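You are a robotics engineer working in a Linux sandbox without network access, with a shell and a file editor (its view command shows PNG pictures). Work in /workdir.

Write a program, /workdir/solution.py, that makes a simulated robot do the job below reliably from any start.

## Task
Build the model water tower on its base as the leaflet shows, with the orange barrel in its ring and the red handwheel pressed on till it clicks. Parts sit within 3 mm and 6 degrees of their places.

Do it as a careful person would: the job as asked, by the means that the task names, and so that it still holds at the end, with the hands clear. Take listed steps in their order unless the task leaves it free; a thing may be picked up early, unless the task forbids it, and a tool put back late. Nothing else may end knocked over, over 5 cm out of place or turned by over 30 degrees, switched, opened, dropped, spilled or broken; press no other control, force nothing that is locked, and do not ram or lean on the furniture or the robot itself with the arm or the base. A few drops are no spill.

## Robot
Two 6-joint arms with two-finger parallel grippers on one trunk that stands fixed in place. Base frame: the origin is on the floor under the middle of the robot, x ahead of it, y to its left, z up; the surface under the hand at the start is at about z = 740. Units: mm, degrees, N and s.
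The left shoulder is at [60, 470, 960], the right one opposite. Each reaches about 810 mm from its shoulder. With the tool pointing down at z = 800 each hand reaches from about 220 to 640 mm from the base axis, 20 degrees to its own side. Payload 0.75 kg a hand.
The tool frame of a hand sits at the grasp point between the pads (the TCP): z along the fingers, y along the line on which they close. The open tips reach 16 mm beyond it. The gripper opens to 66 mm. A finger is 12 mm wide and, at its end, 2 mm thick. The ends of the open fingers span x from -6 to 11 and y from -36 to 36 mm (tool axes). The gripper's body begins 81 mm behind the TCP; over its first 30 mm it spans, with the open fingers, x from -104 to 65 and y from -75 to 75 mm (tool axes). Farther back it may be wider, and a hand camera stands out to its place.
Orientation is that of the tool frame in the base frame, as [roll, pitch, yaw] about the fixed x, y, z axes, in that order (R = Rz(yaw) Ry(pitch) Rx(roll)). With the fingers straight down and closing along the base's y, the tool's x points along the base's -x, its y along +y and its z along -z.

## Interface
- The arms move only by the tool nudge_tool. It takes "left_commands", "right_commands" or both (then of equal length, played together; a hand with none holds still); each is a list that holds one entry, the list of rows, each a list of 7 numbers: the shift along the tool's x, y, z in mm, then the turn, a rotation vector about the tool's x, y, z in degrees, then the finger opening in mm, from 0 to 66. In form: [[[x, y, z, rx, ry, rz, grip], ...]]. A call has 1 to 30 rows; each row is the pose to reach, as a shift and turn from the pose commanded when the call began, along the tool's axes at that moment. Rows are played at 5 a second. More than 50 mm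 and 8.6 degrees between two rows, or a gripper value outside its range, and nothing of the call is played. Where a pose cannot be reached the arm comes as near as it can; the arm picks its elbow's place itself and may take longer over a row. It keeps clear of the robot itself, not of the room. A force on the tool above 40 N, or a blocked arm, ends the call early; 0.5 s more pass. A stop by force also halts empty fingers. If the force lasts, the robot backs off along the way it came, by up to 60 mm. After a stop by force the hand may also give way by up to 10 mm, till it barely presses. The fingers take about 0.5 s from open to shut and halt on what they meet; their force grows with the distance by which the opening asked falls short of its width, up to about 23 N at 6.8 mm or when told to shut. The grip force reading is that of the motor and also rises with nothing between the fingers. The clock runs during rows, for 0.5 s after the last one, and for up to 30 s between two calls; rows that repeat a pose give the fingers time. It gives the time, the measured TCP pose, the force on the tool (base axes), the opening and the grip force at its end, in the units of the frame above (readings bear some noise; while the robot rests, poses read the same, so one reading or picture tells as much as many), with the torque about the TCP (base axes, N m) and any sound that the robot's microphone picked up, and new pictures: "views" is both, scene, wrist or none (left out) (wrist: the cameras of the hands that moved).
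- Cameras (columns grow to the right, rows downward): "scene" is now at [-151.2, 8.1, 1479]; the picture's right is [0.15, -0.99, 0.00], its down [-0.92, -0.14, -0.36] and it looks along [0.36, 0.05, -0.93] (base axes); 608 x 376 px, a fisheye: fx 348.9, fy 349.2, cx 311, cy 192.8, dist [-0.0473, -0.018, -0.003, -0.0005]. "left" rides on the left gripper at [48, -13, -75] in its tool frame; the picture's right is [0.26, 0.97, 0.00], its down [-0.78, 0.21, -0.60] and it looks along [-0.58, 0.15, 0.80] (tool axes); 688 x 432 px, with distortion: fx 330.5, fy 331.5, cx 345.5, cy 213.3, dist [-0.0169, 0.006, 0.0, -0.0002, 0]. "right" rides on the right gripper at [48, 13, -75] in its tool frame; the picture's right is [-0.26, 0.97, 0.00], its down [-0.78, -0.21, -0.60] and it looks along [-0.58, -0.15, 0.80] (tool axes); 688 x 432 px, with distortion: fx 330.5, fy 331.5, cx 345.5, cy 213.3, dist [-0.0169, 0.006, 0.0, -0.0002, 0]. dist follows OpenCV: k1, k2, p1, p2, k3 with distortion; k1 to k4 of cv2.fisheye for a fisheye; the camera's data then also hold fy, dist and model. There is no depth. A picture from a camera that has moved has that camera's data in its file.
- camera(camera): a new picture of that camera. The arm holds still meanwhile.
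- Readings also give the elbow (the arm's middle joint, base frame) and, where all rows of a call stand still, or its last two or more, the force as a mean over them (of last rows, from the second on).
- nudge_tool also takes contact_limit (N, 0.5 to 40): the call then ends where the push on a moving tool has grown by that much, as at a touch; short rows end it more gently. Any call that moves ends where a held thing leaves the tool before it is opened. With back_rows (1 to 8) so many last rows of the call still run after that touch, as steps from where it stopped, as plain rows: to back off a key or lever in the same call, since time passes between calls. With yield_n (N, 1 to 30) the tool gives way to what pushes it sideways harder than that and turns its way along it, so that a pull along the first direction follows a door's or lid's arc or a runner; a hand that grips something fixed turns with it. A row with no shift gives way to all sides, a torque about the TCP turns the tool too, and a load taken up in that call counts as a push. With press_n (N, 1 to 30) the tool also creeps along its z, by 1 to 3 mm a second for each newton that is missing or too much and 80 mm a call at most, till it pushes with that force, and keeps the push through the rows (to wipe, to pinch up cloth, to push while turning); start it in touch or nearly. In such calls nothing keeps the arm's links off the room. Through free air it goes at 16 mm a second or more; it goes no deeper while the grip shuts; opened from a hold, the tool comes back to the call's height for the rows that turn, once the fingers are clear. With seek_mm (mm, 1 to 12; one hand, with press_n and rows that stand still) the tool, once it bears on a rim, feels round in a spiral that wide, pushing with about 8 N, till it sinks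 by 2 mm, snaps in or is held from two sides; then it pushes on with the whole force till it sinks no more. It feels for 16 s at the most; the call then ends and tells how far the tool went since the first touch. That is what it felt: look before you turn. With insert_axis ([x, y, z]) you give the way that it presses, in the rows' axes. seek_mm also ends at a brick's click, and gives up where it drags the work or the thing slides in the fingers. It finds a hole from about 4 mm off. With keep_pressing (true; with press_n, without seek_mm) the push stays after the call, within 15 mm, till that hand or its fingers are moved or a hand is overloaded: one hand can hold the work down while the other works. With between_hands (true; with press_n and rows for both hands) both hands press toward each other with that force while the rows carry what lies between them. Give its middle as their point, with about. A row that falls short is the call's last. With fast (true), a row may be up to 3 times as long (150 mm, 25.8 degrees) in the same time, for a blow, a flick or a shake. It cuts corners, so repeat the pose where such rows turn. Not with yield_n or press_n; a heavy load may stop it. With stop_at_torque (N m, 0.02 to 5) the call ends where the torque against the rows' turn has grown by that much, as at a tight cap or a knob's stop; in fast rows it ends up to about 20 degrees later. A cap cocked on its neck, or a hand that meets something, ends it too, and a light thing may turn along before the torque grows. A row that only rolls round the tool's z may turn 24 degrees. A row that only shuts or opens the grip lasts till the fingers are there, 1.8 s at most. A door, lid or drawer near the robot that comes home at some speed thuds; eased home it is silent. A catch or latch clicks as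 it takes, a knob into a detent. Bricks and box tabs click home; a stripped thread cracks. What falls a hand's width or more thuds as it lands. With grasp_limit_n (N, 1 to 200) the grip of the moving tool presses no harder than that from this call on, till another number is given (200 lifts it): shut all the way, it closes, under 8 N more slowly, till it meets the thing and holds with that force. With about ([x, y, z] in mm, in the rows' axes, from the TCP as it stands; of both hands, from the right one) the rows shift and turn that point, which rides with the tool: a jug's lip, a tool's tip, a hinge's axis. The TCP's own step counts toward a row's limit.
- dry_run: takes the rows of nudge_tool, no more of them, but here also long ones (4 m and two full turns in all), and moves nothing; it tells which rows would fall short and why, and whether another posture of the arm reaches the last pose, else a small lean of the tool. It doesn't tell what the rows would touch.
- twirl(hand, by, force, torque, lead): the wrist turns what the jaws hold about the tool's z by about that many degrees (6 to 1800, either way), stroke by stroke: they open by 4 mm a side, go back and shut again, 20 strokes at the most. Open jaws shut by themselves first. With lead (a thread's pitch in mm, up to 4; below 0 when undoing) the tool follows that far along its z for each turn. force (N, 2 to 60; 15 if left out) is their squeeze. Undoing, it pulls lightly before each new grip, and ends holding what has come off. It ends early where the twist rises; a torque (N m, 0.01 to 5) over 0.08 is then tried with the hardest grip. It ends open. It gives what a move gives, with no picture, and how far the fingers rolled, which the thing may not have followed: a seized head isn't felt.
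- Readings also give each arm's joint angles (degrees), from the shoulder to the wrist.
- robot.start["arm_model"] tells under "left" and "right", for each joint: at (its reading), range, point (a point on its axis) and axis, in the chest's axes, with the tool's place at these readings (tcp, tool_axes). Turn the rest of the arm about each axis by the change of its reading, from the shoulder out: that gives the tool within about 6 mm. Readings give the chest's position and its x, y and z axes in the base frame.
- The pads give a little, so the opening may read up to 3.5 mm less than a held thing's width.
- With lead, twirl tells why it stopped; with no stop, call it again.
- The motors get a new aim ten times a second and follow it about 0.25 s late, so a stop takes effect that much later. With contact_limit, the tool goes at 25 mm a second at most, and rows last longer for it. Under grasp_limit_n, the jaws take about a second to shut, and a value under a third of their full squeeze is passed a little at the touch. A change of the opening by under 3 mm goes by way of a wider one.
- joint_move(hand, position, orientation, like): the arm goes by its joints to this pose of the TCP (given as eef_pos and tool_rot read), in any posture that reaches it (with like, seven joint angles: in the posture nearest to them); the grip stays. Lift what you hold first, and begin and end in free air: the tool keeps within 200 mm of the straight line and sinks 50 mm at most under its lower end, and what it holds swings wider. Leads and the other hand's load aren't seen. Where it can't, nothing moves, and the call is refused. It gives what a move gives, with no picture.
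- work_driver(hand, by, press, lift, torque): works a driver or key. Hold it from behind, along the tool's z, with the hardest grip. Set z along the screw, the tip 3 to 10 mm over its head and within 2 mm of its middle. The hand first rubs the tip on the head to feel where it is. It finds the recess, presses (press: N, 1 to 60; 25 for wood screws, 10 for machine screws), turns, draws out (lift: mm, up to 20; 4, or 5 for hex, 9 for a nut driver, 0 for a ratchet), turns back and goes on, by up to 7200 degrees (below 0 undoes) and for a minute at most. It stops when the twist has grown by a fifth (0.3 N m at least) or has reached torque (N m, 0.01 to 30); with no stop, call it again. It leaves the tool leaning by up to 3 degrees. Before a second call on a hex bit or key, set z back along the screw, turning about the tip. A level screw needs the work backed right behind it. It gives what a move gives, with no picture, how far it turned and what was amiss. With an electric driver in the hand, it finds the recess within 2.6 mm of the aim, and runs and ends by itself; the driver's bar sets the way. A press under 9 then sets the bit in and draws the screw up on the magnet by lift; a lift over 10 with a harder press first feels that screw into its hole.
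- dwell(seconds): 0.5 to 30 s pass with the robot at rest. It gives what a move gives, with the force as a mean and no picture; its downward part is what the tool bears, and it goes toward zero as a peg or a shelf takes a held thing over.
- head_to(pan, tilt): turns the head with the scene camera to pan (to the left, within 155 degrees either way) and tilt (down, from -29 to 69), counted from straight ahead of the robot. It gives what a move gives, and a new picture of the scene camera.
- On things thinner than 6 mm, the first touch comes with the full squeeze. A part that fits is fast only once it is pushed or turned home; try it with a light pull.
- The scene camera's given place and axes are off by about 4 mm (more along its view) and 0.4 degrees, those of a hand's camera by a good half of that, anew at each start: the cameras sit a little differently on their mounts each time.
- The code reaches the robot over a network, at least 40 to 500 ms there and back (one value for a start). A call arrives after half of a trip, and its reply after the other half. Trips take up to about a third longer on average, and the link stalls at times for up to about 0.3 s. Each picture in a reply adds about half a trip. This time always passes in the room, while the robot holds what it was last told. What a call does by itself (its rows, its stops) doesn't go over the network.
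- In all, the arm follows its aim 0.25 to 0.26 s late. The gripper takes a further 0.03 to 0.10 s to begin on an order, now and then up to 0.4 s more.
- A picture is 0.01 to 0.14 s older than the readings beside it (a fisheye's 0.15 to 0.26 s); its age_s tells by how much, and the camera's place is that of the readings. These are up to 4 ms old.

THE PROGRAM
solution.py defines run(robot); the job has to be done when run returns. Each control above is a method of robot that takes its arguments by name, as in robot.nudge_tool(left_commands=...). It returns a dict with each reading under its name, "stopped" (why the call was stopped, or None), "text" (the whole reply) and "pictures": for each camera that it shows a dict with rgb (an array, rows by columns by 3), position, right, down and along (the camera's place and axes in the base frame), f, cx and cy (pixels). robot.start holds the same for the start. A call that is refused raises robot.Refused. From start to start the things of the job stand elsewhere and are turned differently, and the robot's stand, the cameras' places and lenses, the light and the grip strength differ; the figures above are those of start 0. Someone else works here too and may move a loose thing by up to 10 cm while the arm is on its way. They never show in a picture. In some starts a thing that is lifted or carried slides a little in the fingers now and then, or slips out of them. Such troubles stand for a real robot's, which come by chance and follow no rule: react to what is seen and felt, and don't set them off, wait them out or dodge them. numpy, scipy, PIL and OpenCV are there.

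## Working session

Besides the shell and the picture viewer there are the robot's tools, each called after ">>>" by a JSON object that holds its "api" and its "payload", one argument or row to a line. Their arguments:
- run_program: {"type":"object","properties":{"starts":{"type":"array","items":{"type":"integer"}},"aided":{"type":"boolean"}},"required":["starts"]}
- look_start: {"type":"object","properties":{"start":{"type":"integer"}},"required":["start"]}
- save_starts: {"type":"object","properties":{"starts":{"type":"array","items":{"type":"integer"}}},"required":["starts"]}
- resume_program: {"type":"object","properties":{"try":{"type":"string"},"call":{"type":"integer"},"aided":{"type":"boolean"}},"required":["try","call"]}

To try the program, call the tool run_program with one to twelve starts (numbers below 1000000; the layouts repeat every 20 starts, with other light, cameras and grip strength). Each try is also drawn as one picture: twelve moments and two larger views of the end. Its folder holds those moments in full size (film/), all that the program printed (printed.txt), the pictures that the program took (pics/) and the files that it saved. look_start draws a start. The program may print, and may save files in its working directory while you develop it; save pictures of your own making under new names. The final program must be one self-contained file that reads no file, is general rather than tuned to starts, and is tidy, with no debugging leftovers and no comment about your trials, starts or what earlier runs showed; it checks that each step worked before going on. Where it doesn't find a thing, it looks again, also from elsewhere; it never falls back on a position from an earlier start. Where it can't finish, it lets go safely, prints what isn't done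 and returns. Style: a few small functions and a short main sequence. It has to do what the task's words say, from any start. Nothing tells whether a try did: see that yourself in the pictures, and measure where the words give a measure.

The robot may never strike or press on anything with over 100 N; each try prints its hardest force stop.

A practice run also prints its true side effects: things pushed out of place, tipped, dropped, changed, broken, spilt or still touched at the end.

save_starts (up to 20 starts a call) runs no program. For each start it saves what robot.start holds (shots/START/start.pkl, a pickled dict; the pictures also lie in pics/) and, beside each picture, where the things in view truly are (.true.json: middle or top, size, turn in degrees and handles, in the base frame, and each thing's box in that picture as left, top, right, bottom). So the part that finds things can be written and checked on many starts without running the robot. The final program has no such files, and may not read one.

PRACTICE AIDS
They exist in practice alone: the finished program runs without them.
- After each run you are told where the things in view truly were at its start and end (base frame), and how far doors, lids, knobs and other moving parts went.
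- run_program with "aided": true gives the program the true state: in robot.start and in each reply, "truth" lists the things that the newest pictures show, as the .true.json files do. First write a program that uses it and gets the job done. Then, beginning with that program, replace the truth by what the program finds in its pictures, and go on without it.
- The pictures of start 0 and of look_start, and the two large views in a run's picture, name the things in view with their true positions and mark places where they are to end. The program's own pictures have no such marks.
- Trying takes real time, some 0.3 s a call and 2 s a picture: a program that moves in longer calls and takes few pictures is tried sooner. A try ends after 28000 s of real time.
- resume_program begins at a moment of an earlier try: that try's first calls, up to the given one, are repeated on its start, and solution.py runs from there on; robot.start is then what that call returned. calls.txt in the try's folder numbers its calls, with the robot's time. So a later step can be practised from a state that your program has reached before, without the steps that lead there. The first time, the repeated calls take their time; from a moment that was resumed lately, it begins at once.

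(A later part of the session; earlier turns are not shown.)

```bash
cd /workdir/dev; cat arm.py belief.py find.py
```

```text
from geom import *


# ---------------------------------------------------------------- the arms

HANDS = ('left', 'right')
OTHER = {'left': 'right', 'right': 'left'}
SHOULDER = {'left': (60, 470, 960), 'right': (60, -470, 960)}
UPPER_ARM, FOREARM, WRIST = (59.55, 0, 300), 300, 199.7
LINKS = [(2, (0, 0, 0)), (1, UPPER_ARM), (1, (0, 0, FOREARM)), (2, (0, 0, 0)), (1, (0, 0, 0)), (2, (0, 0, WRIST))]
LOWEST = np.array([-100, -85, 22, -130, 12, -168])
HIGHEST = np.array([100, 64, 150, 130, 119, 168])
MOUNT = {'left': pose((47.8, -12.65, -74.5), (-31.15, -23.97, 72.4)),
         'right': pose((47.8, 12.65, -74.5), (-25.7, -33.35, 100.76))}
OPEN = 66


def joint_frames(hand, q):
    """The frames of the six joints, and the tool's."""
    T, frames = pose(SHOULDER[hand]), []
    for j, (axis, link) in enumerate(LINKS):
        frames.append(T @ turn(axis, q[..., j]))
        T = frames[-1] @ pose(link)
    return frames + [T]


def forward(hand, q):
    return joint_frames(hand, q)[-1]


def inverse(hand, T):
    """Joint angles for tool poses; NaN where they are out of reach."""
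    x, y, z = np.moveaxis(T[..., :3, 3] - WRIST * T[..., :3, 2] - SHOULDER[hand], -1, 0)
    upper, crank = norm(UPPER_ARM), np.arctan2(UPPER_ARM[0], UPPER_ARM[2])
    with np.errstate(invalid='ignore'):
        bend = np.arccos((x * x + y * y + z * z - upper ** 2 - FOREARM ** 2) / (2 * upper * FOREARM))
    waist = np.arctan2(y, x)
    lift = np.arctan2(np.hypot(x, y), z) - np.arctan2(FOREARM * np.sin(bend), upper + FOREARM * np.cos(bend))
    M = turn(1, -np.degrees(lift + bend)) @ turn(2, -np.degrees(waist)) @ T
    return np.degrees(np.stack([waist, lift - crank, bend + crank, np.arctan2(M[..., 1, 2], M[..., 0, 2]),
                                np.arccos(np.clip(M[..., 2, 2], -1, 1)), np.arctan2(M[..., 2, 1], -M[..., 2, 0])], -1))


def pointing(yaw, lean):
    """Tool orientations that point down and, by the lean, toward the yaw."""
    return every(turn(2, yaw), turn(1, 180 - np.asarray(lean)))


def strain(q):
    """How awkward postures are; infinite beyond the joints' ranges."""
    margin = np.nan_to_num(np.minimum(q - LOWEST, HIGHEST - q), nan=-1)
    cost = np.maximum(0, 1 - margin / [20, 12, 30, 60, 20, 30]) ** 2 @ [1, 1, 2.5, 1, 1, 1]
    return np.where(margin.min(-1) < 0, np.inf, cost)


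def gravity_load(hand, q):
    """The torque of the arm's weight on each joint, in N m."""
    frames = joint_frames(hand, q)
    shoulder, elbow, wrist = (frames[j][..., :3, 3] for j in (1, 2, 3))
    masses = [(1, (shoulder + elbow) / 2, 1.0), (2, (elbow + wrist) / 2, 1.1), (5, wrist + 90 * frames[5][..., :3, 2], 1.0)]
    return np.stack([sum(np.cross(frames[j][..., :3, axis], at - frames[j][..., :3, 3])[..., 2] * -0.0098 * mass
                         for link, at, mass in masses if link >= j) for j, (axis, _) in enumerate(LINKS)], -1)


def friction_band(hand, q):
    """The middle and the half width of the band in which each joint comes to rest off its command."""
    load = gravity_load(hand, q)
    return load * [0, 0.155, 0.07, 0.5, 0.3, 0], abs(load) * [0, 0.06, 0, 0, 0, 0] + [0.12, 0.45, 0.28, 0.07, 0.14, 0.07]


# ---------------------------------------------------------------- the hand

FINGER_TIP = [(8.2, 35.4, 16), (-1.7, 35.4, 16), (-1.7, 32.9, 16), (8.2, 32.8, 16)]
FINGER_KNEE = [(20, 59, -42), (-21.6, 57, -42), (-21.6, 38.4, -42), (18.9, 40, -42)]
FINGER_ROOT = [(31, 62, -50), (-25, 62, -50), (-25, 39, -50), (31, 40, -50)]
FINGER_FOOT = [(25, 62, -85), (-28, 62, -85), (-28, 40, -85), (25, 40, -85)]
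HAND_BODY = [((-22, 22), (-75, 75), (-111, -81)), ((-25, 25), (-30, 30), (-220, -111)),
             ((22, 65), (-22, 22), (-100, -64)), ((-104, -25), (-25, 25), (-155, -105))]


def finger_rings(opening, *sections):
    rings = np.add(sections, [0, (opening - OPEN) / 2, 0])
    return rings, (rings * [1, -1, 1])[:, ::-1]


def finger_shape():
    shape = Shape([Solid('dark', rings) for rings in finger_rings(OPEN, FINGER_KNEE, FINGER_TIP)], 1.0)
    shape.weight *= shape.points[:, 2] > -40
    return shape


@lru_cache(None)
def finger_hulls(opening):
    return [Hull(rings.reshape(-1, 3)) for sections in ((FINGER_KNEE, FINGER_TIP), (FINGER_FOOT, FINGER_ROOT, FINGER_KNEE))
            for rings in finger_rings(opening, *sections)]


BODY_HULLS = [brick('dark', *sides).hull for sides in HAND_BODY]


@lru_cache(None)
def hand_balls(opening):
    """Balls (x, y, z, radius) that fill the hand, with more room to spare the farther they are from the tips."""
    sections = np.array([FINGER_FOOT, FINGER_ROOT, FINGER_KNEE, FINGER_TIP])
    balls = []
    for z in (14.7, 11.5, 7.5, 2.5, -4, -12, -22, -35, -52, -72):
        ring = np.array([[np.interp(z, sections[:, 0, 2], sections[:, k, i]) for i in (0, 1)] for k in range(4)])
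        (x0, y0), (x1, y1) = ring.min(0), ring.max(0)
        r = (y1 - y0) / 2
        balls += [(x, side * (y0 + r + (opening - OPEN) / 2), z, r + 0.05 * (16 - z)) for side in (1, -1)
                  for x in np.linspace(x0 + r, x1 - r, int(np.ceil((x1 - x0) / (2 * r))))]
    for sides in HAND_BODY:
        r = np.ptp(sides, axis=1).min() / 2
        axes = [np.linspace(low + r, high - r, int(np.ceil((high - low) / (2 * r)))) for low, high in sides]
        balls += [(*at, r + 7) for at in product(*axes)]
    return np.array(balls)


def arm_balls(hand, q, carried):
    """The balls that the tool carries and those of the forearm, in the base frame, for many postures."""
    frames = joint_frames(hand, q)
    forearm = np.c_[np.zeros((5, 2)), np.linspace(0, -240, 5)]
    return (np.concatenate([apply(frames[-1], carried[:, :3]), apply(frames[3], forearm)], -2),
            np.r_[carried[:, 3], [42] * 5])
from arm import *


# ---------------------------------------------------------------- what is known, and how well

JITTER = np.array([0.25, 0.25, 0.25, 0.08, 0.08, 0.05])


def adjoint(T):
    """Maps a small step of the frame T to the same motion of the frame in which T is given."""
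    A = np.kron(np.eye(2), T[:3, :3])
    A[:3, 3:] = np.radians(np.cross(T[:3, 3], T[:3, :3].T).T)
    return A


def scatter(deviations, frame=np.eye(4)):
    """The covariance of a thing's pose from standard deviations along the axes of a frame on it."""
    A = adjoint(frame)
    return A @ np.diag(np.square(deviations)) @ A.T


class Belief:
    """A Kalman filter over a tree of poses, and over the errors of the arms' joint readings."""

    def __init__(self):
        self.parent, self.value, self.slot, self.joints = {}, {}, {}, {}
        self.cov = np.zeros((0, 0))
        for hand in HANDS:
            self.set(hand + ' joints', None, np.zeros(6), [0.9, 0.8, 0.8, 2.6, 2, 2.8])
            self.set(hand, None, np.eye(4), JITTER)
            self.set(hand + ' eye', hand, MOUNT[hand], [1.8, 1.8, 2.2, 0.2, 0.2, 0.2])

    def set(self, name, parent, value, spread):
        """Starts afresh with one entry; the spread is a covariance or six standard deviations."""
        if name not in self.slot:
            self.slot[name] = slice(len(self.cov), len(self.cov) + 6)
            self.cov = np.pad(self.cov, (0, 6))
        self.parent[name], self.value[name] = parent, value
        self.cov[self.slot[name]] = self.cov[:, self.slot[name]] = 0
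        self.loosen(name, spread)

    def loosen(self, name, spread):
        self.cov[self.slot[name], self.slot[name]] += spread if np.ndim(spread) == 2 else scatter(spread)

    def read(self, hand, joints):
        """Takes a new reading. What was learnt about the arm's error at its last posture fades."""
        travel = norm(joints - self.joints.get(hand, joints))
        self.joints[hand] = joints
        if travel > 0.02:
            keep = 0.9 * np.exp(-travel / 15)
            self.value[hand] = moved(keep * twist(self.value[hand]))
            self.cov[self.slot[hand]] *= keep
            self.cov[:, self.slot[hand]] *= keep
            self.loosen(hand, JITTER * np.sqrt(1 - keep ** 2))
            self.loosen(hand + ' joints', np.array([1, 1, 1, 2, 2, 2]) * 0.001 * np.sqrt(travel))

    def posture(self, hand):
        return self.joints[hand] + self.value[hand + ' joints']

    def where(self, name):
        if name in HANDS:
            return forward(name, self.posture(name)) @ self.value[name]
        return np.eye(4) if name is None else self.where(self.parent[name]) @ self.value[name]

    def between(self, frame, name):
        return inv(self.where(frame)) @ self.where(name)

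    def jacobian(self, name, frame):
        """How each entry moves the named thing, as a step of the given frame."""
        J, back = np.zeros((6, len(self.cov))), inv(frame)
        while name is not None:
            J[:, self.slot[name]] = adjoint(back @ self.where(name))
            if name in HANDS:
                frames = joint_frames(name, self.posture(name))
                J[:, self.slot[name + ' joints']] = np.transpose([adjoint(back @ F)[:, 3 + axis]
                                                                  for F, (axis, _) in zip(frames, LINKS)])
            name = self.parent[name]
        return J

    def doubt(self, frame, name):
        """The covariance of a thing's pose as seen from a frame, and its Jacobian."""
        at = self.where(name)
        J = self.jacobian(name, at) - self.jacobian(frame, at)
        return J @ self.cov @ J.T + np.diag([0.1, 0.1, 0.1, 0.06, 0.06, 0.06]) ** 2, J

    def update(self, frame, name, T, information):
        """Takes in a fit that began from the belief and ended at T."""
        spread, J = self.doubt(frame, name)
        gain = self.cov @ J.T @ inv(spread)
        step = gain @ twist(inv(self.between(frame, name)) @ T)
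        self.cov -= gain @ (spread - inv(inv(spread) + information)) @ gain.T
        self.cov = (self.cov + self.cov.T) / 2
        for key, value in self.value.items():
            part = step[self.slot[key]]
            self.value[key] = value + part if value.ndim == 1 else value @ moved(part)

    def turn_frame(self, name, symmetry):
        """Describes a thing by another of its like frames."""
        A, slot = adjoint(inv(symmetry)), self.slot[name]
        self.value[name] = self.value[name] @ symmetry
        self.cov[slot] = A @ self.cov[slot]
        self.cov[:, slot] = self.cov[:, slot] @ A.T
from cell import *


# ---------------------------------------------------------------- finding loose things

TILE = 30
DEV = {}  # DEV
NOWHERE = pose((0, 0, -1000))
Sighting = namedtuple('Sighting', 'score guess spread seen information')


def forget(cell, name):
    cell.put(name, None, NOWHERE, np.ones(6))


def is_missing(cell, name):
    return cell.where(name)[2, 3] < 0


def whole_shape(cell, name):
    """The shape of a thing with all that it carries."""
    if len(cell.family(name)) == 1:
        return THINGS[name].shape
    return Shape([copy(solid).move(cell.belief.between(name, member))
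                  for member in cell.family(name) for solid in THINGS[member].shape.solids], 3)


def middle_of(shape, T):
    return apply(T, shape.patches).mean(-2)


def rough_spread(name, T, shift):
    """The covariance of a pose that is known only roughly; the thing rests on the table or on something flat."""
    thing = THINGS[name]
    level = inv(T) @ pose(middle_of(thing.shape, T))
    spread = scatter([shift, shift, thing.lean + 1, thing.lean, thing.lean, min(10, 500 / thing.shape.radius)], level)
    keep = np.diag([1, 1, 1, 1, 1, 0.01 if thing.round else 1])
    return keep @ spread @ keep + 0.01 * np.eye(6)


def tile_places(view, eye, places):
    """Those of the places that lie about a tile apart in a picture."""
    pixels = view.project(apply(inv(eye), places))
    places, tiles = places[view.inside(pixels)], pixels[view.inside(pixels)] / (2 * TILE - 4)
    order = np.argsort(norm(tiles % 1 - 0.5, axis=1))
    return places[order][np.unique(tiles[order].astype(int), axis=0, return_index=True)[1]]


def resting_poses(thing, rests):
    """The poses in which a thing can lie with its middle over the origin."""
    poses = np.vstack([every(spins(24)[:24 // thing.turns if tilt(rest) % 180 < 1 else 24], rest) for rest in rests])
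    return shifted(poses, middle_of(thing.shape, poses) * [-1, -1, 0])


def matches(view, eye, shape, T):
    """The best shifts along the table of a shape at T, within a tile of the picture: (score, pose)."""
    seen = inv(eye) @ T
    patches = np.flatnonzero((shape.facing @ seen[:3, :3].T * unit(apply(seen, shape.patches))).sum(1) < -0.25)
    paint = view.paint_score(shape, thinned(patches, 60), seen, (TILE, TILE))
    index = facing_edges(shape, seen) if paint.max() > 0.25 else []
    if len(index) < 12:
        return []
    score = paint * view.edge_score(*outline(view, shape, thinned(index, 120), seen)[:2], (TILE, TILE))
    middle, *moves = view.project(apply(inv(eye), middle_of(shape, T) + np.eye(3, k=-1)))
    back = np.linalg.pinv(np.array(moves) - middle)
    rows, columns = np.nonzero(score == cv2.dilate(score, np.ones((5, 5))))
    return [(score[y, x], shifted(T, [*(2 * np.array([x, y]) - TILE) @ back, 0]))
            for y, x in sorted(zip(rows, columns), key=lambda at: -score[at])[:2]]


def likely_poses(cell, view, name, shape, places, count):
    """The poses, clear of other things, in which a thing would look most like some part of a picture."""
    thing, eye = THINGS[name], cell.where(view.eye)
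    heights = (0,) if thing.lean < 1 else (2, 15) if view.eye != 'scene eye' else (9,)
    trials = [match for place, height, T in product(tile_places(view, eye, places), heights, resting_poses(thing, thing.rests))
              for match in matches(view, eye, shape, shifted(raised(T, height), place))]
    screens, poses = [(hulls, T, -1) for hulls, T, _ in cell.screens(view.eye, cell.family(name))], []
    for _, T in sorted(trials, key=lambda match: -match[0])[:300]:
        middle = middle_of(shape, T)
        crowd = sum(norm(middle_of(shape, other) - middle) < max(shape.radius, 45) for other in poses)
        if len(poses) < count and crowd < 4 and len(around(middle, 40)) and unscreened(apply(inv(eye), [middle]), screens)[0]:
            poses.append(T)
    return poses


def leaning(shape, T):
    """Poses near T in which a thing leans this way or that, as on the edge of a board."""
    middle = pose(middle_of(shape, T))
    poses = middle @ spins(6) @ turn(1, 10) @ inv(spins(6)) @ inv(middle) @ T
    return [T, *(raised(P, max(0, TABLE - apply(P, shape.corners)[:, 2].min())) for P in poses)]


def sightings(cell, view, name, places=BENCH, count=14, hints=()):
    """Where a picture seems to show a loose thing, the best first."""
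    shape, eye = whole_shape(cell, name), cell.where(view.eye)
    screens, others = cell.screens(view.eye, cell.family(name)), cell.scene(cell.family(name))

    def judge(guess):
        spread, J = rough_spread(name, guess, 4 + 0.06 * shape.radius), cell.belief.jacobian(view.eye, guess)
        T, information, edges, used = fit(view, shape, inv(eye) @ guess, spread + J @ cell.belief.cov @ J.T, screens)
        paint = view.paint_score(shape, visible_patches(view, shape, T, screens), T).item()
        apart = np.mean(clearance(others, apply(eye @ T, shape.patches)[:, None], 0) > -5)
        DEV[edges * paint * apart * min(1, used / 40)] = edges, paint, apart, used  # DEV
        return Sighting(edges * paint * apart * min(1, used / 40), guess, spread, T, information)

    found = sorted(map(judge, [*hints, *likely_poses(cell, view, name, shape, places, count)]), key=lambda s: -s.score)
    if found and found[0].score > 0.06 and THINGS[name].lean > 1 and view.eye != 'scene eye':
        found[0] = max([found[0], *map(judge, leaning(shape, eye @ found[0].seen))], key=lambda s: s.score)
        if THINGS[name].turns == 1:
            found[0] = max(map(judge, eye @ found[0].seen @ spins(4)), key=lambda s: s.score)
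    return found


def adopt(cell, view, name, sighting):
    cell.put(name, None, sighting.guess, sighting.spread)
    cell.belief.update(view.eye, name, sighting.seen, sighting.information)


def around(point, radius):
    return BENCH[norm((BENCH - point)[:, :2], axis=1) < radius]


def overview(cell):
    for hand in HANDS:
        with suppress(Trouble):
            cell.park(hand)
    return cell.view('scene', cell.call('head_to', pan=0, tilt=48)['pictures']['scene'])


def close_up(cell, points, without=(), hands=HANDS, **options):
    """A picture of the points by the hand that gets the best view of them, if any does."""
    scene, hiding = cell.scene(HANDS), cell.scene([*without, *HANDS])
    choices = [(*viewpoint(cell, hand, points, scene, hiding=hiding, **options), hand) for hand in hands]
    _, q, hand = min(choices, key=lambda choice: choice[0])
    if q is not None:
        with suppress(Trouble):
            cell.make_room(hand, q[None])
            cell.travel(hand, q)
            cell.set_grip(hand, OPEN)
            return cell.picture(hand)


def views_of(cell, name, count, hands=HANDS, elevation=55):
    """Close-ups of a thing from different sides."""
    shape, sights = THINGS[name].shape, []
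    for _ in range(count):
        view = close_up(cell, apply(cell.where(name), thinned(shape.points, 16)), cell.family(name), hands,
                        distance=150 + 0.7 * shape.radius, elevation=elevation, unlike=sights)
        if view:
            sights.append(cell.where(view.eye)[:3, :3] @ GAZE)
            yield view


def confirm(cell, name, guess):
    """Whether a thing is seen near a guessed pose, and in the same pose from another side."""
    thing, spotted, doubts = THINGS[name], False, 0
    cell.put(name, None, guess, rough_spread(name, guess, 8))
    for view in views_of(cell, name, 4):
        best = sightings(cell, view, name, around(middle_of(thing.shape, guess), 50), 4, [cell.where(name)])[0]
        if spotted and (best.score < 0.17 or norm(thing.offset(cell.where(name), cell.where(view.eye) @ best.seen)) < 30) \
                and cell.measure(view, name, True):
            return True
        if best.score >= 0.17:
            adopt(cell, view, name, best)
            spotted = True
            continue
        doubts += 1 if spotted or best.score > 0.1 else 2
        if doubts > 1 + spotted:
            break
    return False


def candidates(cell, view, name, places, least):
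    """The poses at different spots in which a picture seems to show a thing."""
    shape, poses = THINGS[name].shape, []
    for sighting in sightings(cell, view, name, places):
        T = cell.where(view.eye) @ sighting.seen
        if sighting.score > least and all(norm(middle_of(shape, T) - middle_of(shape, other)) > 15 + 0.3 * shape.radius
                                          for other in poses):
            poses.append(T)
    return poses


def guesses_for(cell, name):
    """Poses in which a thing may be: as it was, as the head's camera sees it, as the hands see it all over the table."""
    last, unseen = cell.where(name), BENCH[::37]
    if not is_missing(cell, name):
        yield last
    forget(cell, name)
    yield from candidates(cell, overview(cell), name, BENCH, 0.1)[:4]
    while len(unseen) > 60:
        forget(cell, name)
        nearest = unseen[norm(unseen - last[:3, 3], axis=1).argmin()]
        place = unseen[norm(unseen - nearest, axis=1) < 170].mean(0)
        view = close_up(cell, thinned(around(place, 60), 12), distance=340, elevation=70)
        unseen = unseen[(norm(unseen - place, axis=1) > 70) & (norm(unseen - nearest, axis=1) > 40)]
        if view:
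            unseen = unseen[~in_sight(cell.where(view.eye), unseen, []) | (norm(unseen - place, axis=1) > 230)]
            yield from candidates(cell, view, name, around(place, 260), 0.19)[:2]


def find(cell, name):
    """Looks for a thing until it is found, or until the whole table has been searched."""
    if any(confirm(cell, name, guess) for guess in guesses_for(cell, name)):
        return True
    forget(cell, name)
    return False


def locate(cell, name):
    if not (find(cell, name) or find(cell, name)):
        raise Trouble(f'the {name} is nowhere to be seen')
```

```bash
cd /workdir/dev; cat main1.py dbg.py w4.py w3.py w2.py rp.py; ls ../runs/021_start48 | head -50
```

```text
import sys
sys.path.insert(0,'/workdir/dev')
import act,dbg
from act import *
def run(robot,only=None,move=True):
    dbg.install(act,['find','confirm','pick','lift','let_go','sink','pass_gate','watch','carry','put_down','press_wheel','insert','transfer','install','position_base'])
    cell=Cell(dbg.Counting(robot));ck=dbg.load(cell);done=ck['done'] if ck else []
    try:
        if not ck: act.survey(cell);dbg.save(cell,'survey',done=done)
        if move and 'base' not in done: act.position_base(cell);done.append('base');dbg.save(cell,'base',done=done)
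        for name in only or SEATS:
            if name in done: continue
            act.install(cell,name);done.append(name);name=='wheel' and act.press_wheel(cell);cell.call('dwell',seconds=.5);dbg.save(cell,name,done=done)
        for h in HANDS: cell.park(h)
    except Trouble as e: print('GAVE UP:',e)
    print('done',len(done),'cpu',round(dbg.time.process_time()))
"""Development harness: logs, overlay pictures, checkpoints. install(module) patches the module's classes."""
import os,sys,pickle,time,json,glob,traceback
import numpy as np,cv2
from numpy.linalg import inv,norm
np.set_printoptions(precision=1,suppress=True,linewidth=220)
cv2.setNumThreads(1)
S=dict(n=0,depth=0,cell=None,calls=0,truth={},M=None,last=None)
LOG=None
def log(*a):
    global LOG
    if LOG is None: LOG=open('log.txt','w')
    c=S.get('reply');print(f"{c['time_s'] if c else 0:6.1f} #{S['calls']}",' '*S['depth'],*a,file=LOG,flush=True)
def short(x):
    if isinstance(x,(str,int)): return str(x)
    if isinstance(x,float): return f'{x:.1f}'
    if isinstance(x,(list,tuple)) and len(x)<5: return '['+' '.join(map(short,x))+']'
    return '' if x is not None else 'None'
def trace(M,name,owner=None):
    f=getattr(owner or M,name,None)
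    if f is None: return
    def g(*a,**k):
        log(name,*[short(x) for x in a if short(x)]);S['depth']+=1
        try:
            r=f(*a,**k)
            if short(r) not in('','None'): log('->',short(r))
            return r
        except Exception as e:
            if S['last'] is not e: log('!!',type(e).__name__,e)
            S['last']=e;raise
        finally: S['depth']-=1
    for o in [owner] if owner else mods():
        if hasattr(o,name): setattr(o,name,g)
class Counting:
    def __init__(s,r): s.r=r;s.start=r.start;s.Refused=r.Refused
    def __getattr__(s,k):
        f=getattr(s.r,k)
        def g(**kw):
            if S['calls']>1200 or time.process_time()>600: raise SystemError('call cap')
            S['calls']+=1;r=f(**kw)
            if 'left_eef_pos' in r: S['reply']=r
            if k=='camera' and not S.get('keys'): S['keys']=1;log('KEYS',list(r))
            if r.get('pictures'): S['pics']=r['pictures']
            if 'truth' in r: S['truth_now']=r['truth']
            if 'sound' in r or any(w in r.get('text','') for w in('click','thud','crack','heard')): log('SOUND',r.get('sound'),[l for l in r['text'].splitlines() if any(w in l for w in('click','thud','crack','heard'))])
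            return r
        return g
def mods(): return [sys.modules[m] for m in('cell','find','plan','act') if m in sys.modules]
def install(M,traced=()):
    if S['M']: return
    S['M']=M;C=M.Cell;pic,meas,slide,take=C.view,C.measure,C.slide,C.take
    os.makedirs('ov',exist_ok=True)
    def take2(s,r): S['cell']=s;take(s,r)
    def picture(s,cam,p):
        v=pic(s,cam,p);S['n']=S['calls'];v.tag=f"{S['calls']:03d}_{cam}";v.ov=[]
        pickle.dump(dict(belief=s.belief,known=s.known,width=s.width,white=v.white,pic=dict(p,rgb=cv2.imencode('.png',v.rgb)[1])),open(f'ov/{v.tag}.pkl','wb'));return v
    fitf=M.Cell.measure.__globals__['fit']
    def fit2(*a,**k): r=fitf(*a,**k);S['fit']=r;return r
    M.Cell.measure.__globals__['fit']=fit2
    def measure(s,v,name,*a,**k):
        prior=s.belief.between(v.eye,name);sd=np.sqrt(np.diag(s.belief.doubt(v.eye,name)[0]));t=time.process_time();r=meas(s,v,name,*a,**k);T,info,m,n=S['fit'][:4]
        d=M.twist(inv(prior)@T)
        log(f"see {getattr(v,'tag','')} {name} {r} m{m:.2f} n{n} d{d} sd{sd} {S.pop('note','')}")
        if hasattr(v,'ov'):
            v.ov.append((name,prior,T,r));pickle.dump(v.ov,open(f'ov/{v.tag}.fit','wb'))
        return r
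    def slide2(s,hand,T,*a,**k):
        T0=s.where(hand);slide(s,hand,T,*a,**k);T1=s.where(hand)
        log(f"slide {hand} by {T[:3,3]-T0[:3,3]} miss {T1[:3,3]-T[:3,3]} {M.twist(T1@inv(T))[3:]} F{np.array(S['reply'][hand+'_contact_force'])} w{s.width[hand]}")
    play=C.play;J=open('joints.pkl','wb')
    def play2(s,hand,commands,**k):
        c0,q0=s.command[hand].copy(),s.belief.joints[hand].copy()
        try: play(s,hand,commands,**k)
        finally:
            pickle.dump(dict(n=S['calls'],hand=hand,c0=c0,q0=q0,cs=np.array(commands),q=s.belief.joints[hand],W=np.r_[S['reply'][hand+'_contact_force'],S['reply'].get(hand+'_torque',[0,0,0])],held=s.held(hand),side=s.side[hand].copy(),trim=s.trim[hand].copy(),stack=[f.name for f in traceback.extract_stack() if f.name not in('g',)][-5:]),J);J.flush()
    C.play=play2;sg=C.set_grip
    def set_grip(s,hand,o):
        if o!=s.grip[hand]: sg(s,hand,o);log('grip',hand,o,'->',s.width[hand])
    C.set_grip=set_grip
    C.take,C.view,C.measure,C.slide=take2,picture,measure,slide2
    sight=M.sightings
    def sightings(cell,v,name,*a,**k):
        t=time.process_time();r=sight(cell,v,name,*a,**k);eye=cell.where(v.eye);D=sys.modules['find'].DEV
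        log(f"sight {v.tag} {name}",*[f"{x.score:.2f}{np.round(D.get(x.score,[0])[:3],2).tolist()}@{(eye@x.seen)[:3,3].round().astype(int).tolist()}" for x in r[:3]],f'{time.process_time()-t:.1f}s')
        if r: v.ov.append((name,inv(eye)@r[0].guess,r[0].seen,r[0].score>.17));pickle.dump(v.ov,open(f'ov/{v.tag}.fit','wb'))
        return r
    planf=M.plan_move
    def plan_move(cell,name,seat,*a):
        t=time.process_time();m=planf(cell,name,seat,*a);T=m.seat.where(cell)
        log(f"plan {name} {m.hand} lean {180-M.tilt(m.grip.tool):.0f} w{m.grip.width} from {cell.where(name)[:3,3]} {M.heading(cell.where(name)):.0f} tilt {M.tilt(cell.where(name)):.0f} to {'seat' if m.seat is seat else 'STOP'} {T[:3,3]} {M.heading(T):.0f} {time.process_time()-t:.1f}s");return m
    seated=M.is_seated
    def is_seated(cell,name):
        put,E=cell.put,[]
        def spy(*a): E.append(M.twist(inv(M.SEATS[name].where(cell))@cell.where(name)));put(*a)
        cell.put=spy
        try: r=seated(cell,name)
        finally: del cell.put
        e=E[-1] if r else M.twist(inv(M.SEATS[name].where(cell))@cell.where(name))
        if norm(e[:3])<30: log('seated',name,r,e)
        return r
    for o in mods():
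        for k,f in dict(sightings=sightings,plan_move=plan_move,is_seated=is_seated).items():
            if hasattr(o,k): setattr(o,k,f)
    for n in('travel','relax','restart'): trace(M,n,C)
    for n in traced: trace(M,n)
def save(cell,tag,**extra):
    st={k:v for k,v in cell.__dict__.items() if k not in('robot','reply')}
    pickle.dump(dict(state=st,tag=tag,calls=S['calls'],t=S['reply']['time_s'],pos=S['reply']['left_eef_pos']+S['reply']['right_eef_pos'],**extra),open(f"ck_{S['calls']:03d}_{tag.replace(' ','')}.pkl",'wb'));log('CHECKPOINT',tag,S['calls'])
def load(cell):
    r=S['reply']=cell.robot.start
    if r['time_s']==0: return None
    pos=np.array(list(r['left_eef_pos'])+list(r['right_eef_pos']));best=None
    for f in sorted(glob.glob('/workdir/runs/*/ck_*.pkl'))[::-1]:
        d=pickle.load(open(f,'rb'));e=norm(np.array(d['pos'])-pos)+abs(d['t']-r['time_s'])*.05
        if best is None or e<best[0]-1e-6: best=(e,f,d)
    e,f,d=best;cell.__dict__.update(d['state']);cell.take(r);S['calls']=d['calls'];log('RESUMED',f,round(e,2));return d
def truth_check(cell,*names):
    from data10 import truth_poses
    M=S['M'];tp=truth_poses(S.get('truth_now',[]))
    for n in names:
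        if n in tp: log('truth',n,tp[n][0][:3,3],round(M.heading(tp[n][0])),tp[n][1],'belief',cell.where(n)[:3,3],round(M.heading(cell.where(n))),round(M.tilt(cell.where(n)),1))
import sys,json
from rp import *
import t2
def world(n):
    c=Cell(mock0.Mock(n));P=t2.layout(n);P.setdefault('wheel',pose((450,400,740)));P.setdefault('barrel',pose((450,440,740)));P['leaflet']=pose((770,0,740),(0,0,-89))
    for k,T in dict(platform=(600,-380),frame=(580,-220),green=(360,-245),cream=(476,-506),roof=(364,-386)).items(): P.setdefault(k,pose((*T,745)))
    if 'rack' not in P: P['rack']=pose((455,240,740));P.update({k:P['rack']@T for k,T in RACK_PLACES.items()})
    for k,T in P.items(): c.put(k,None,T,[1]*6)
    bd=[t for cam in('scene','left','right') for t in json.load(open(f'/workdir/shots/{n}/pics/000_{cam}.true.json'))['things'] if t['name']=='tank board']
    sc=[(THINGS[k].hulls,P[k]) for k in P if k!='base']+[([brick('wood',(-140,140),(-125,125),(-8,8)).hull],pose(b['centre'],(0,0,b['yaw']))) for b in bd[:1]]
    pts=(BENCH+[0,0,5]);bare=np.min([h.gap(apply(inv(T),pts)) for hs,T in sc for h in hs],0)>1
    c.bare=GRID*cv2.distanceTransform(np.pad((bare&(BENCH[:,0]>290)).reshape(len(BENCH_X),-1).astype(np.uint8),1),cv2.DIST_L2,3)[1:-1,1:-1]
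    return c
def costs(cell,base):
    tower=[(THINGS['base'].hulls,base)]+[(THINGS[n].hulls,base@s.place) for n,s in SEATS.items()];around=[(THINGS[n].hulls,cell.where(n)) for n in('rack','leaflet')];out=[]
    for i,name in enumerate(SEATS):
        tk=grip_costs(cell,name,cell.where(name),30,cell.scene(['base',*HANDS,*list(SEATS)[:i+1]]),TAKING).min(1)
        th=grip_costs(cell,name,base@SEATS[name].place,SEATS[name].rise,around+tower[:i+1],LEAVING).min(1)
        d=(tk+th).min();out.append(f'{name[:2]}{d:.1f}' if d<6 else f'{name[:2]}<{d:.0f}|{tk.min():.1f}+{th.min():.1f}>')
    return ' '.join(out)
if __name__=='__main__':
  for n in map(int,sys.argv[1:]):
    c=world(n);B=c.where('base');print(n,B[:2,3].round(),round(heading(B)),costs(c,B),flush=True)
from rp import *
import t2,json,time
def ck(run,tag):
    d=pickle.load(open(glob.glob(f'/workdir/runs/{run}/ck_*_{tag}.pkl')[0],'rb'));c=Cell(mock0.Mock(0));c.__dict__.update(d['state']);return c
if __name__=='__main__':
    c=ck('020_start5','platform');name='ladder';sc=c.scene([name,*HANDS])
    a=grip_costs(c,name,c.where(name),30,sc,TAKING).min(1);b=grip_costs(c,name,SEATS[name].where(c),SEATS[name].rise,sc,LEAVING).min(1)
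    G=THINGS[name].grips
    for h in(0,1):
        print('take',HANDS[h],[(G[i].width,LEANS[i%23],round(a[h,i],1)) for i in range(len(G)) if np.isfinite(a[h,i])])
        print('seat',HANDS[h],[(G[i].width,LEANS[i%23],round(b[h,i],1)) for i in range(len(G)) if np.isfinite(b[h,i])])
    st=stops_for(c,name,sc);print(len(st),[ (s.place[:2,3].round().tolist(),round(heading(s.place))) for s in st][:30])
    cv2.imwrite('v/a.png',cv2.resize(np.clip(c.bare*4,0,255).astype(np.uint8)[::-1,::-1],None,fx=3,fy=3))
import pickle,glob
from rp import *
def load(run):
    J=[];f=open(f'/workdir/runs/{run}/joints.pkl','rb')
    while True:
        try: J.append(pickle.load(f))
        except EOFError: return J
if __name__=='__main__':
  for run in('020_start9','020_start5','020_start1'):
    for j in load(run):
        if 'base' in j['held']:
            q,c,h=j['q'],j['cs'][-1],j['hand'];m,w=friction_band(h,q);F=joint_frames(h,q);tip=F[6][:3,3]
            arm=np.array([np.cross(F[k][:3,ax],tip-F[k][:3,3])[2]*-1e-3 for k,(ax,_) in enumerate(LINKS)])
            print(run[4:],j['n'],j['stack'][-4][:7],'z',tip[2].round(1),'dq',(q-j['q0'])[[1,2,4]],'off',(q-c-m)[[1,2,3,4]],'half',w[[1,2]],'arm',arm[[1,2,3,4]],'F',j['W'][2])
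c,v=at('020_start9',399)
import cell
prior=c.belief.between(v.eye,'rack');T,i,m,n=fit(v,THINGS['rack'].shape,prior,c.belief.doubt(v.eye,'rack')[0],c.screens(v.eye,['rack']));print(m,n,twist(inv(prior)@T))
T,i,m,n=fit(v,THINGS['rack'].shape,prior,scatter([5,5,10,4,4,2]),c.screens(v.eye,['rack']));print(m,n,twist(inv(prior)@T))
# replay helpers: c,v=at(run,n)
import sys,pickle,glob
from act import *
import mock0,find
np.set_printoptions(precision=2,suppress=True,linewidth=220)
def at(run,n):
    f=glob.glob(f'/workdir/runs/{run}/ov/{n:03d}_*.pkl')[0];P=pickle.load(open(f,'rb'));cam=f.split('_')[-1][:-4]
    c=Cell(mock0.Mock(0));c.belief,c.known,c.width=P['belief'],[k for k in P['known'] if k!='board'],P['width']
    if 'white' in P: c.whites[cam]=P['white']
    return c,c.view(cam,dict(P['pic'],rgb=cv2.imdecode(P['pic']['rgb'],1)))
calls.txt
ck_078_survey.pkl
ck_168_base.pkl
ck_251_leg1.pkl
ck_292_leg2.pkl
ck_547_leg3.pkl
ck_586_leg4.pkl
ck_626_frame.pkl
ck_728_platform.pkl
ck_782_ladder.pkl
ck_840_pipe.pkl
ck_875_green.pkl
ck_908_cream.pkl
ck_943_roof.pkl
film
film.png
joints.pkl
log.txt
ov
pics
printed.txt
solution.py
```

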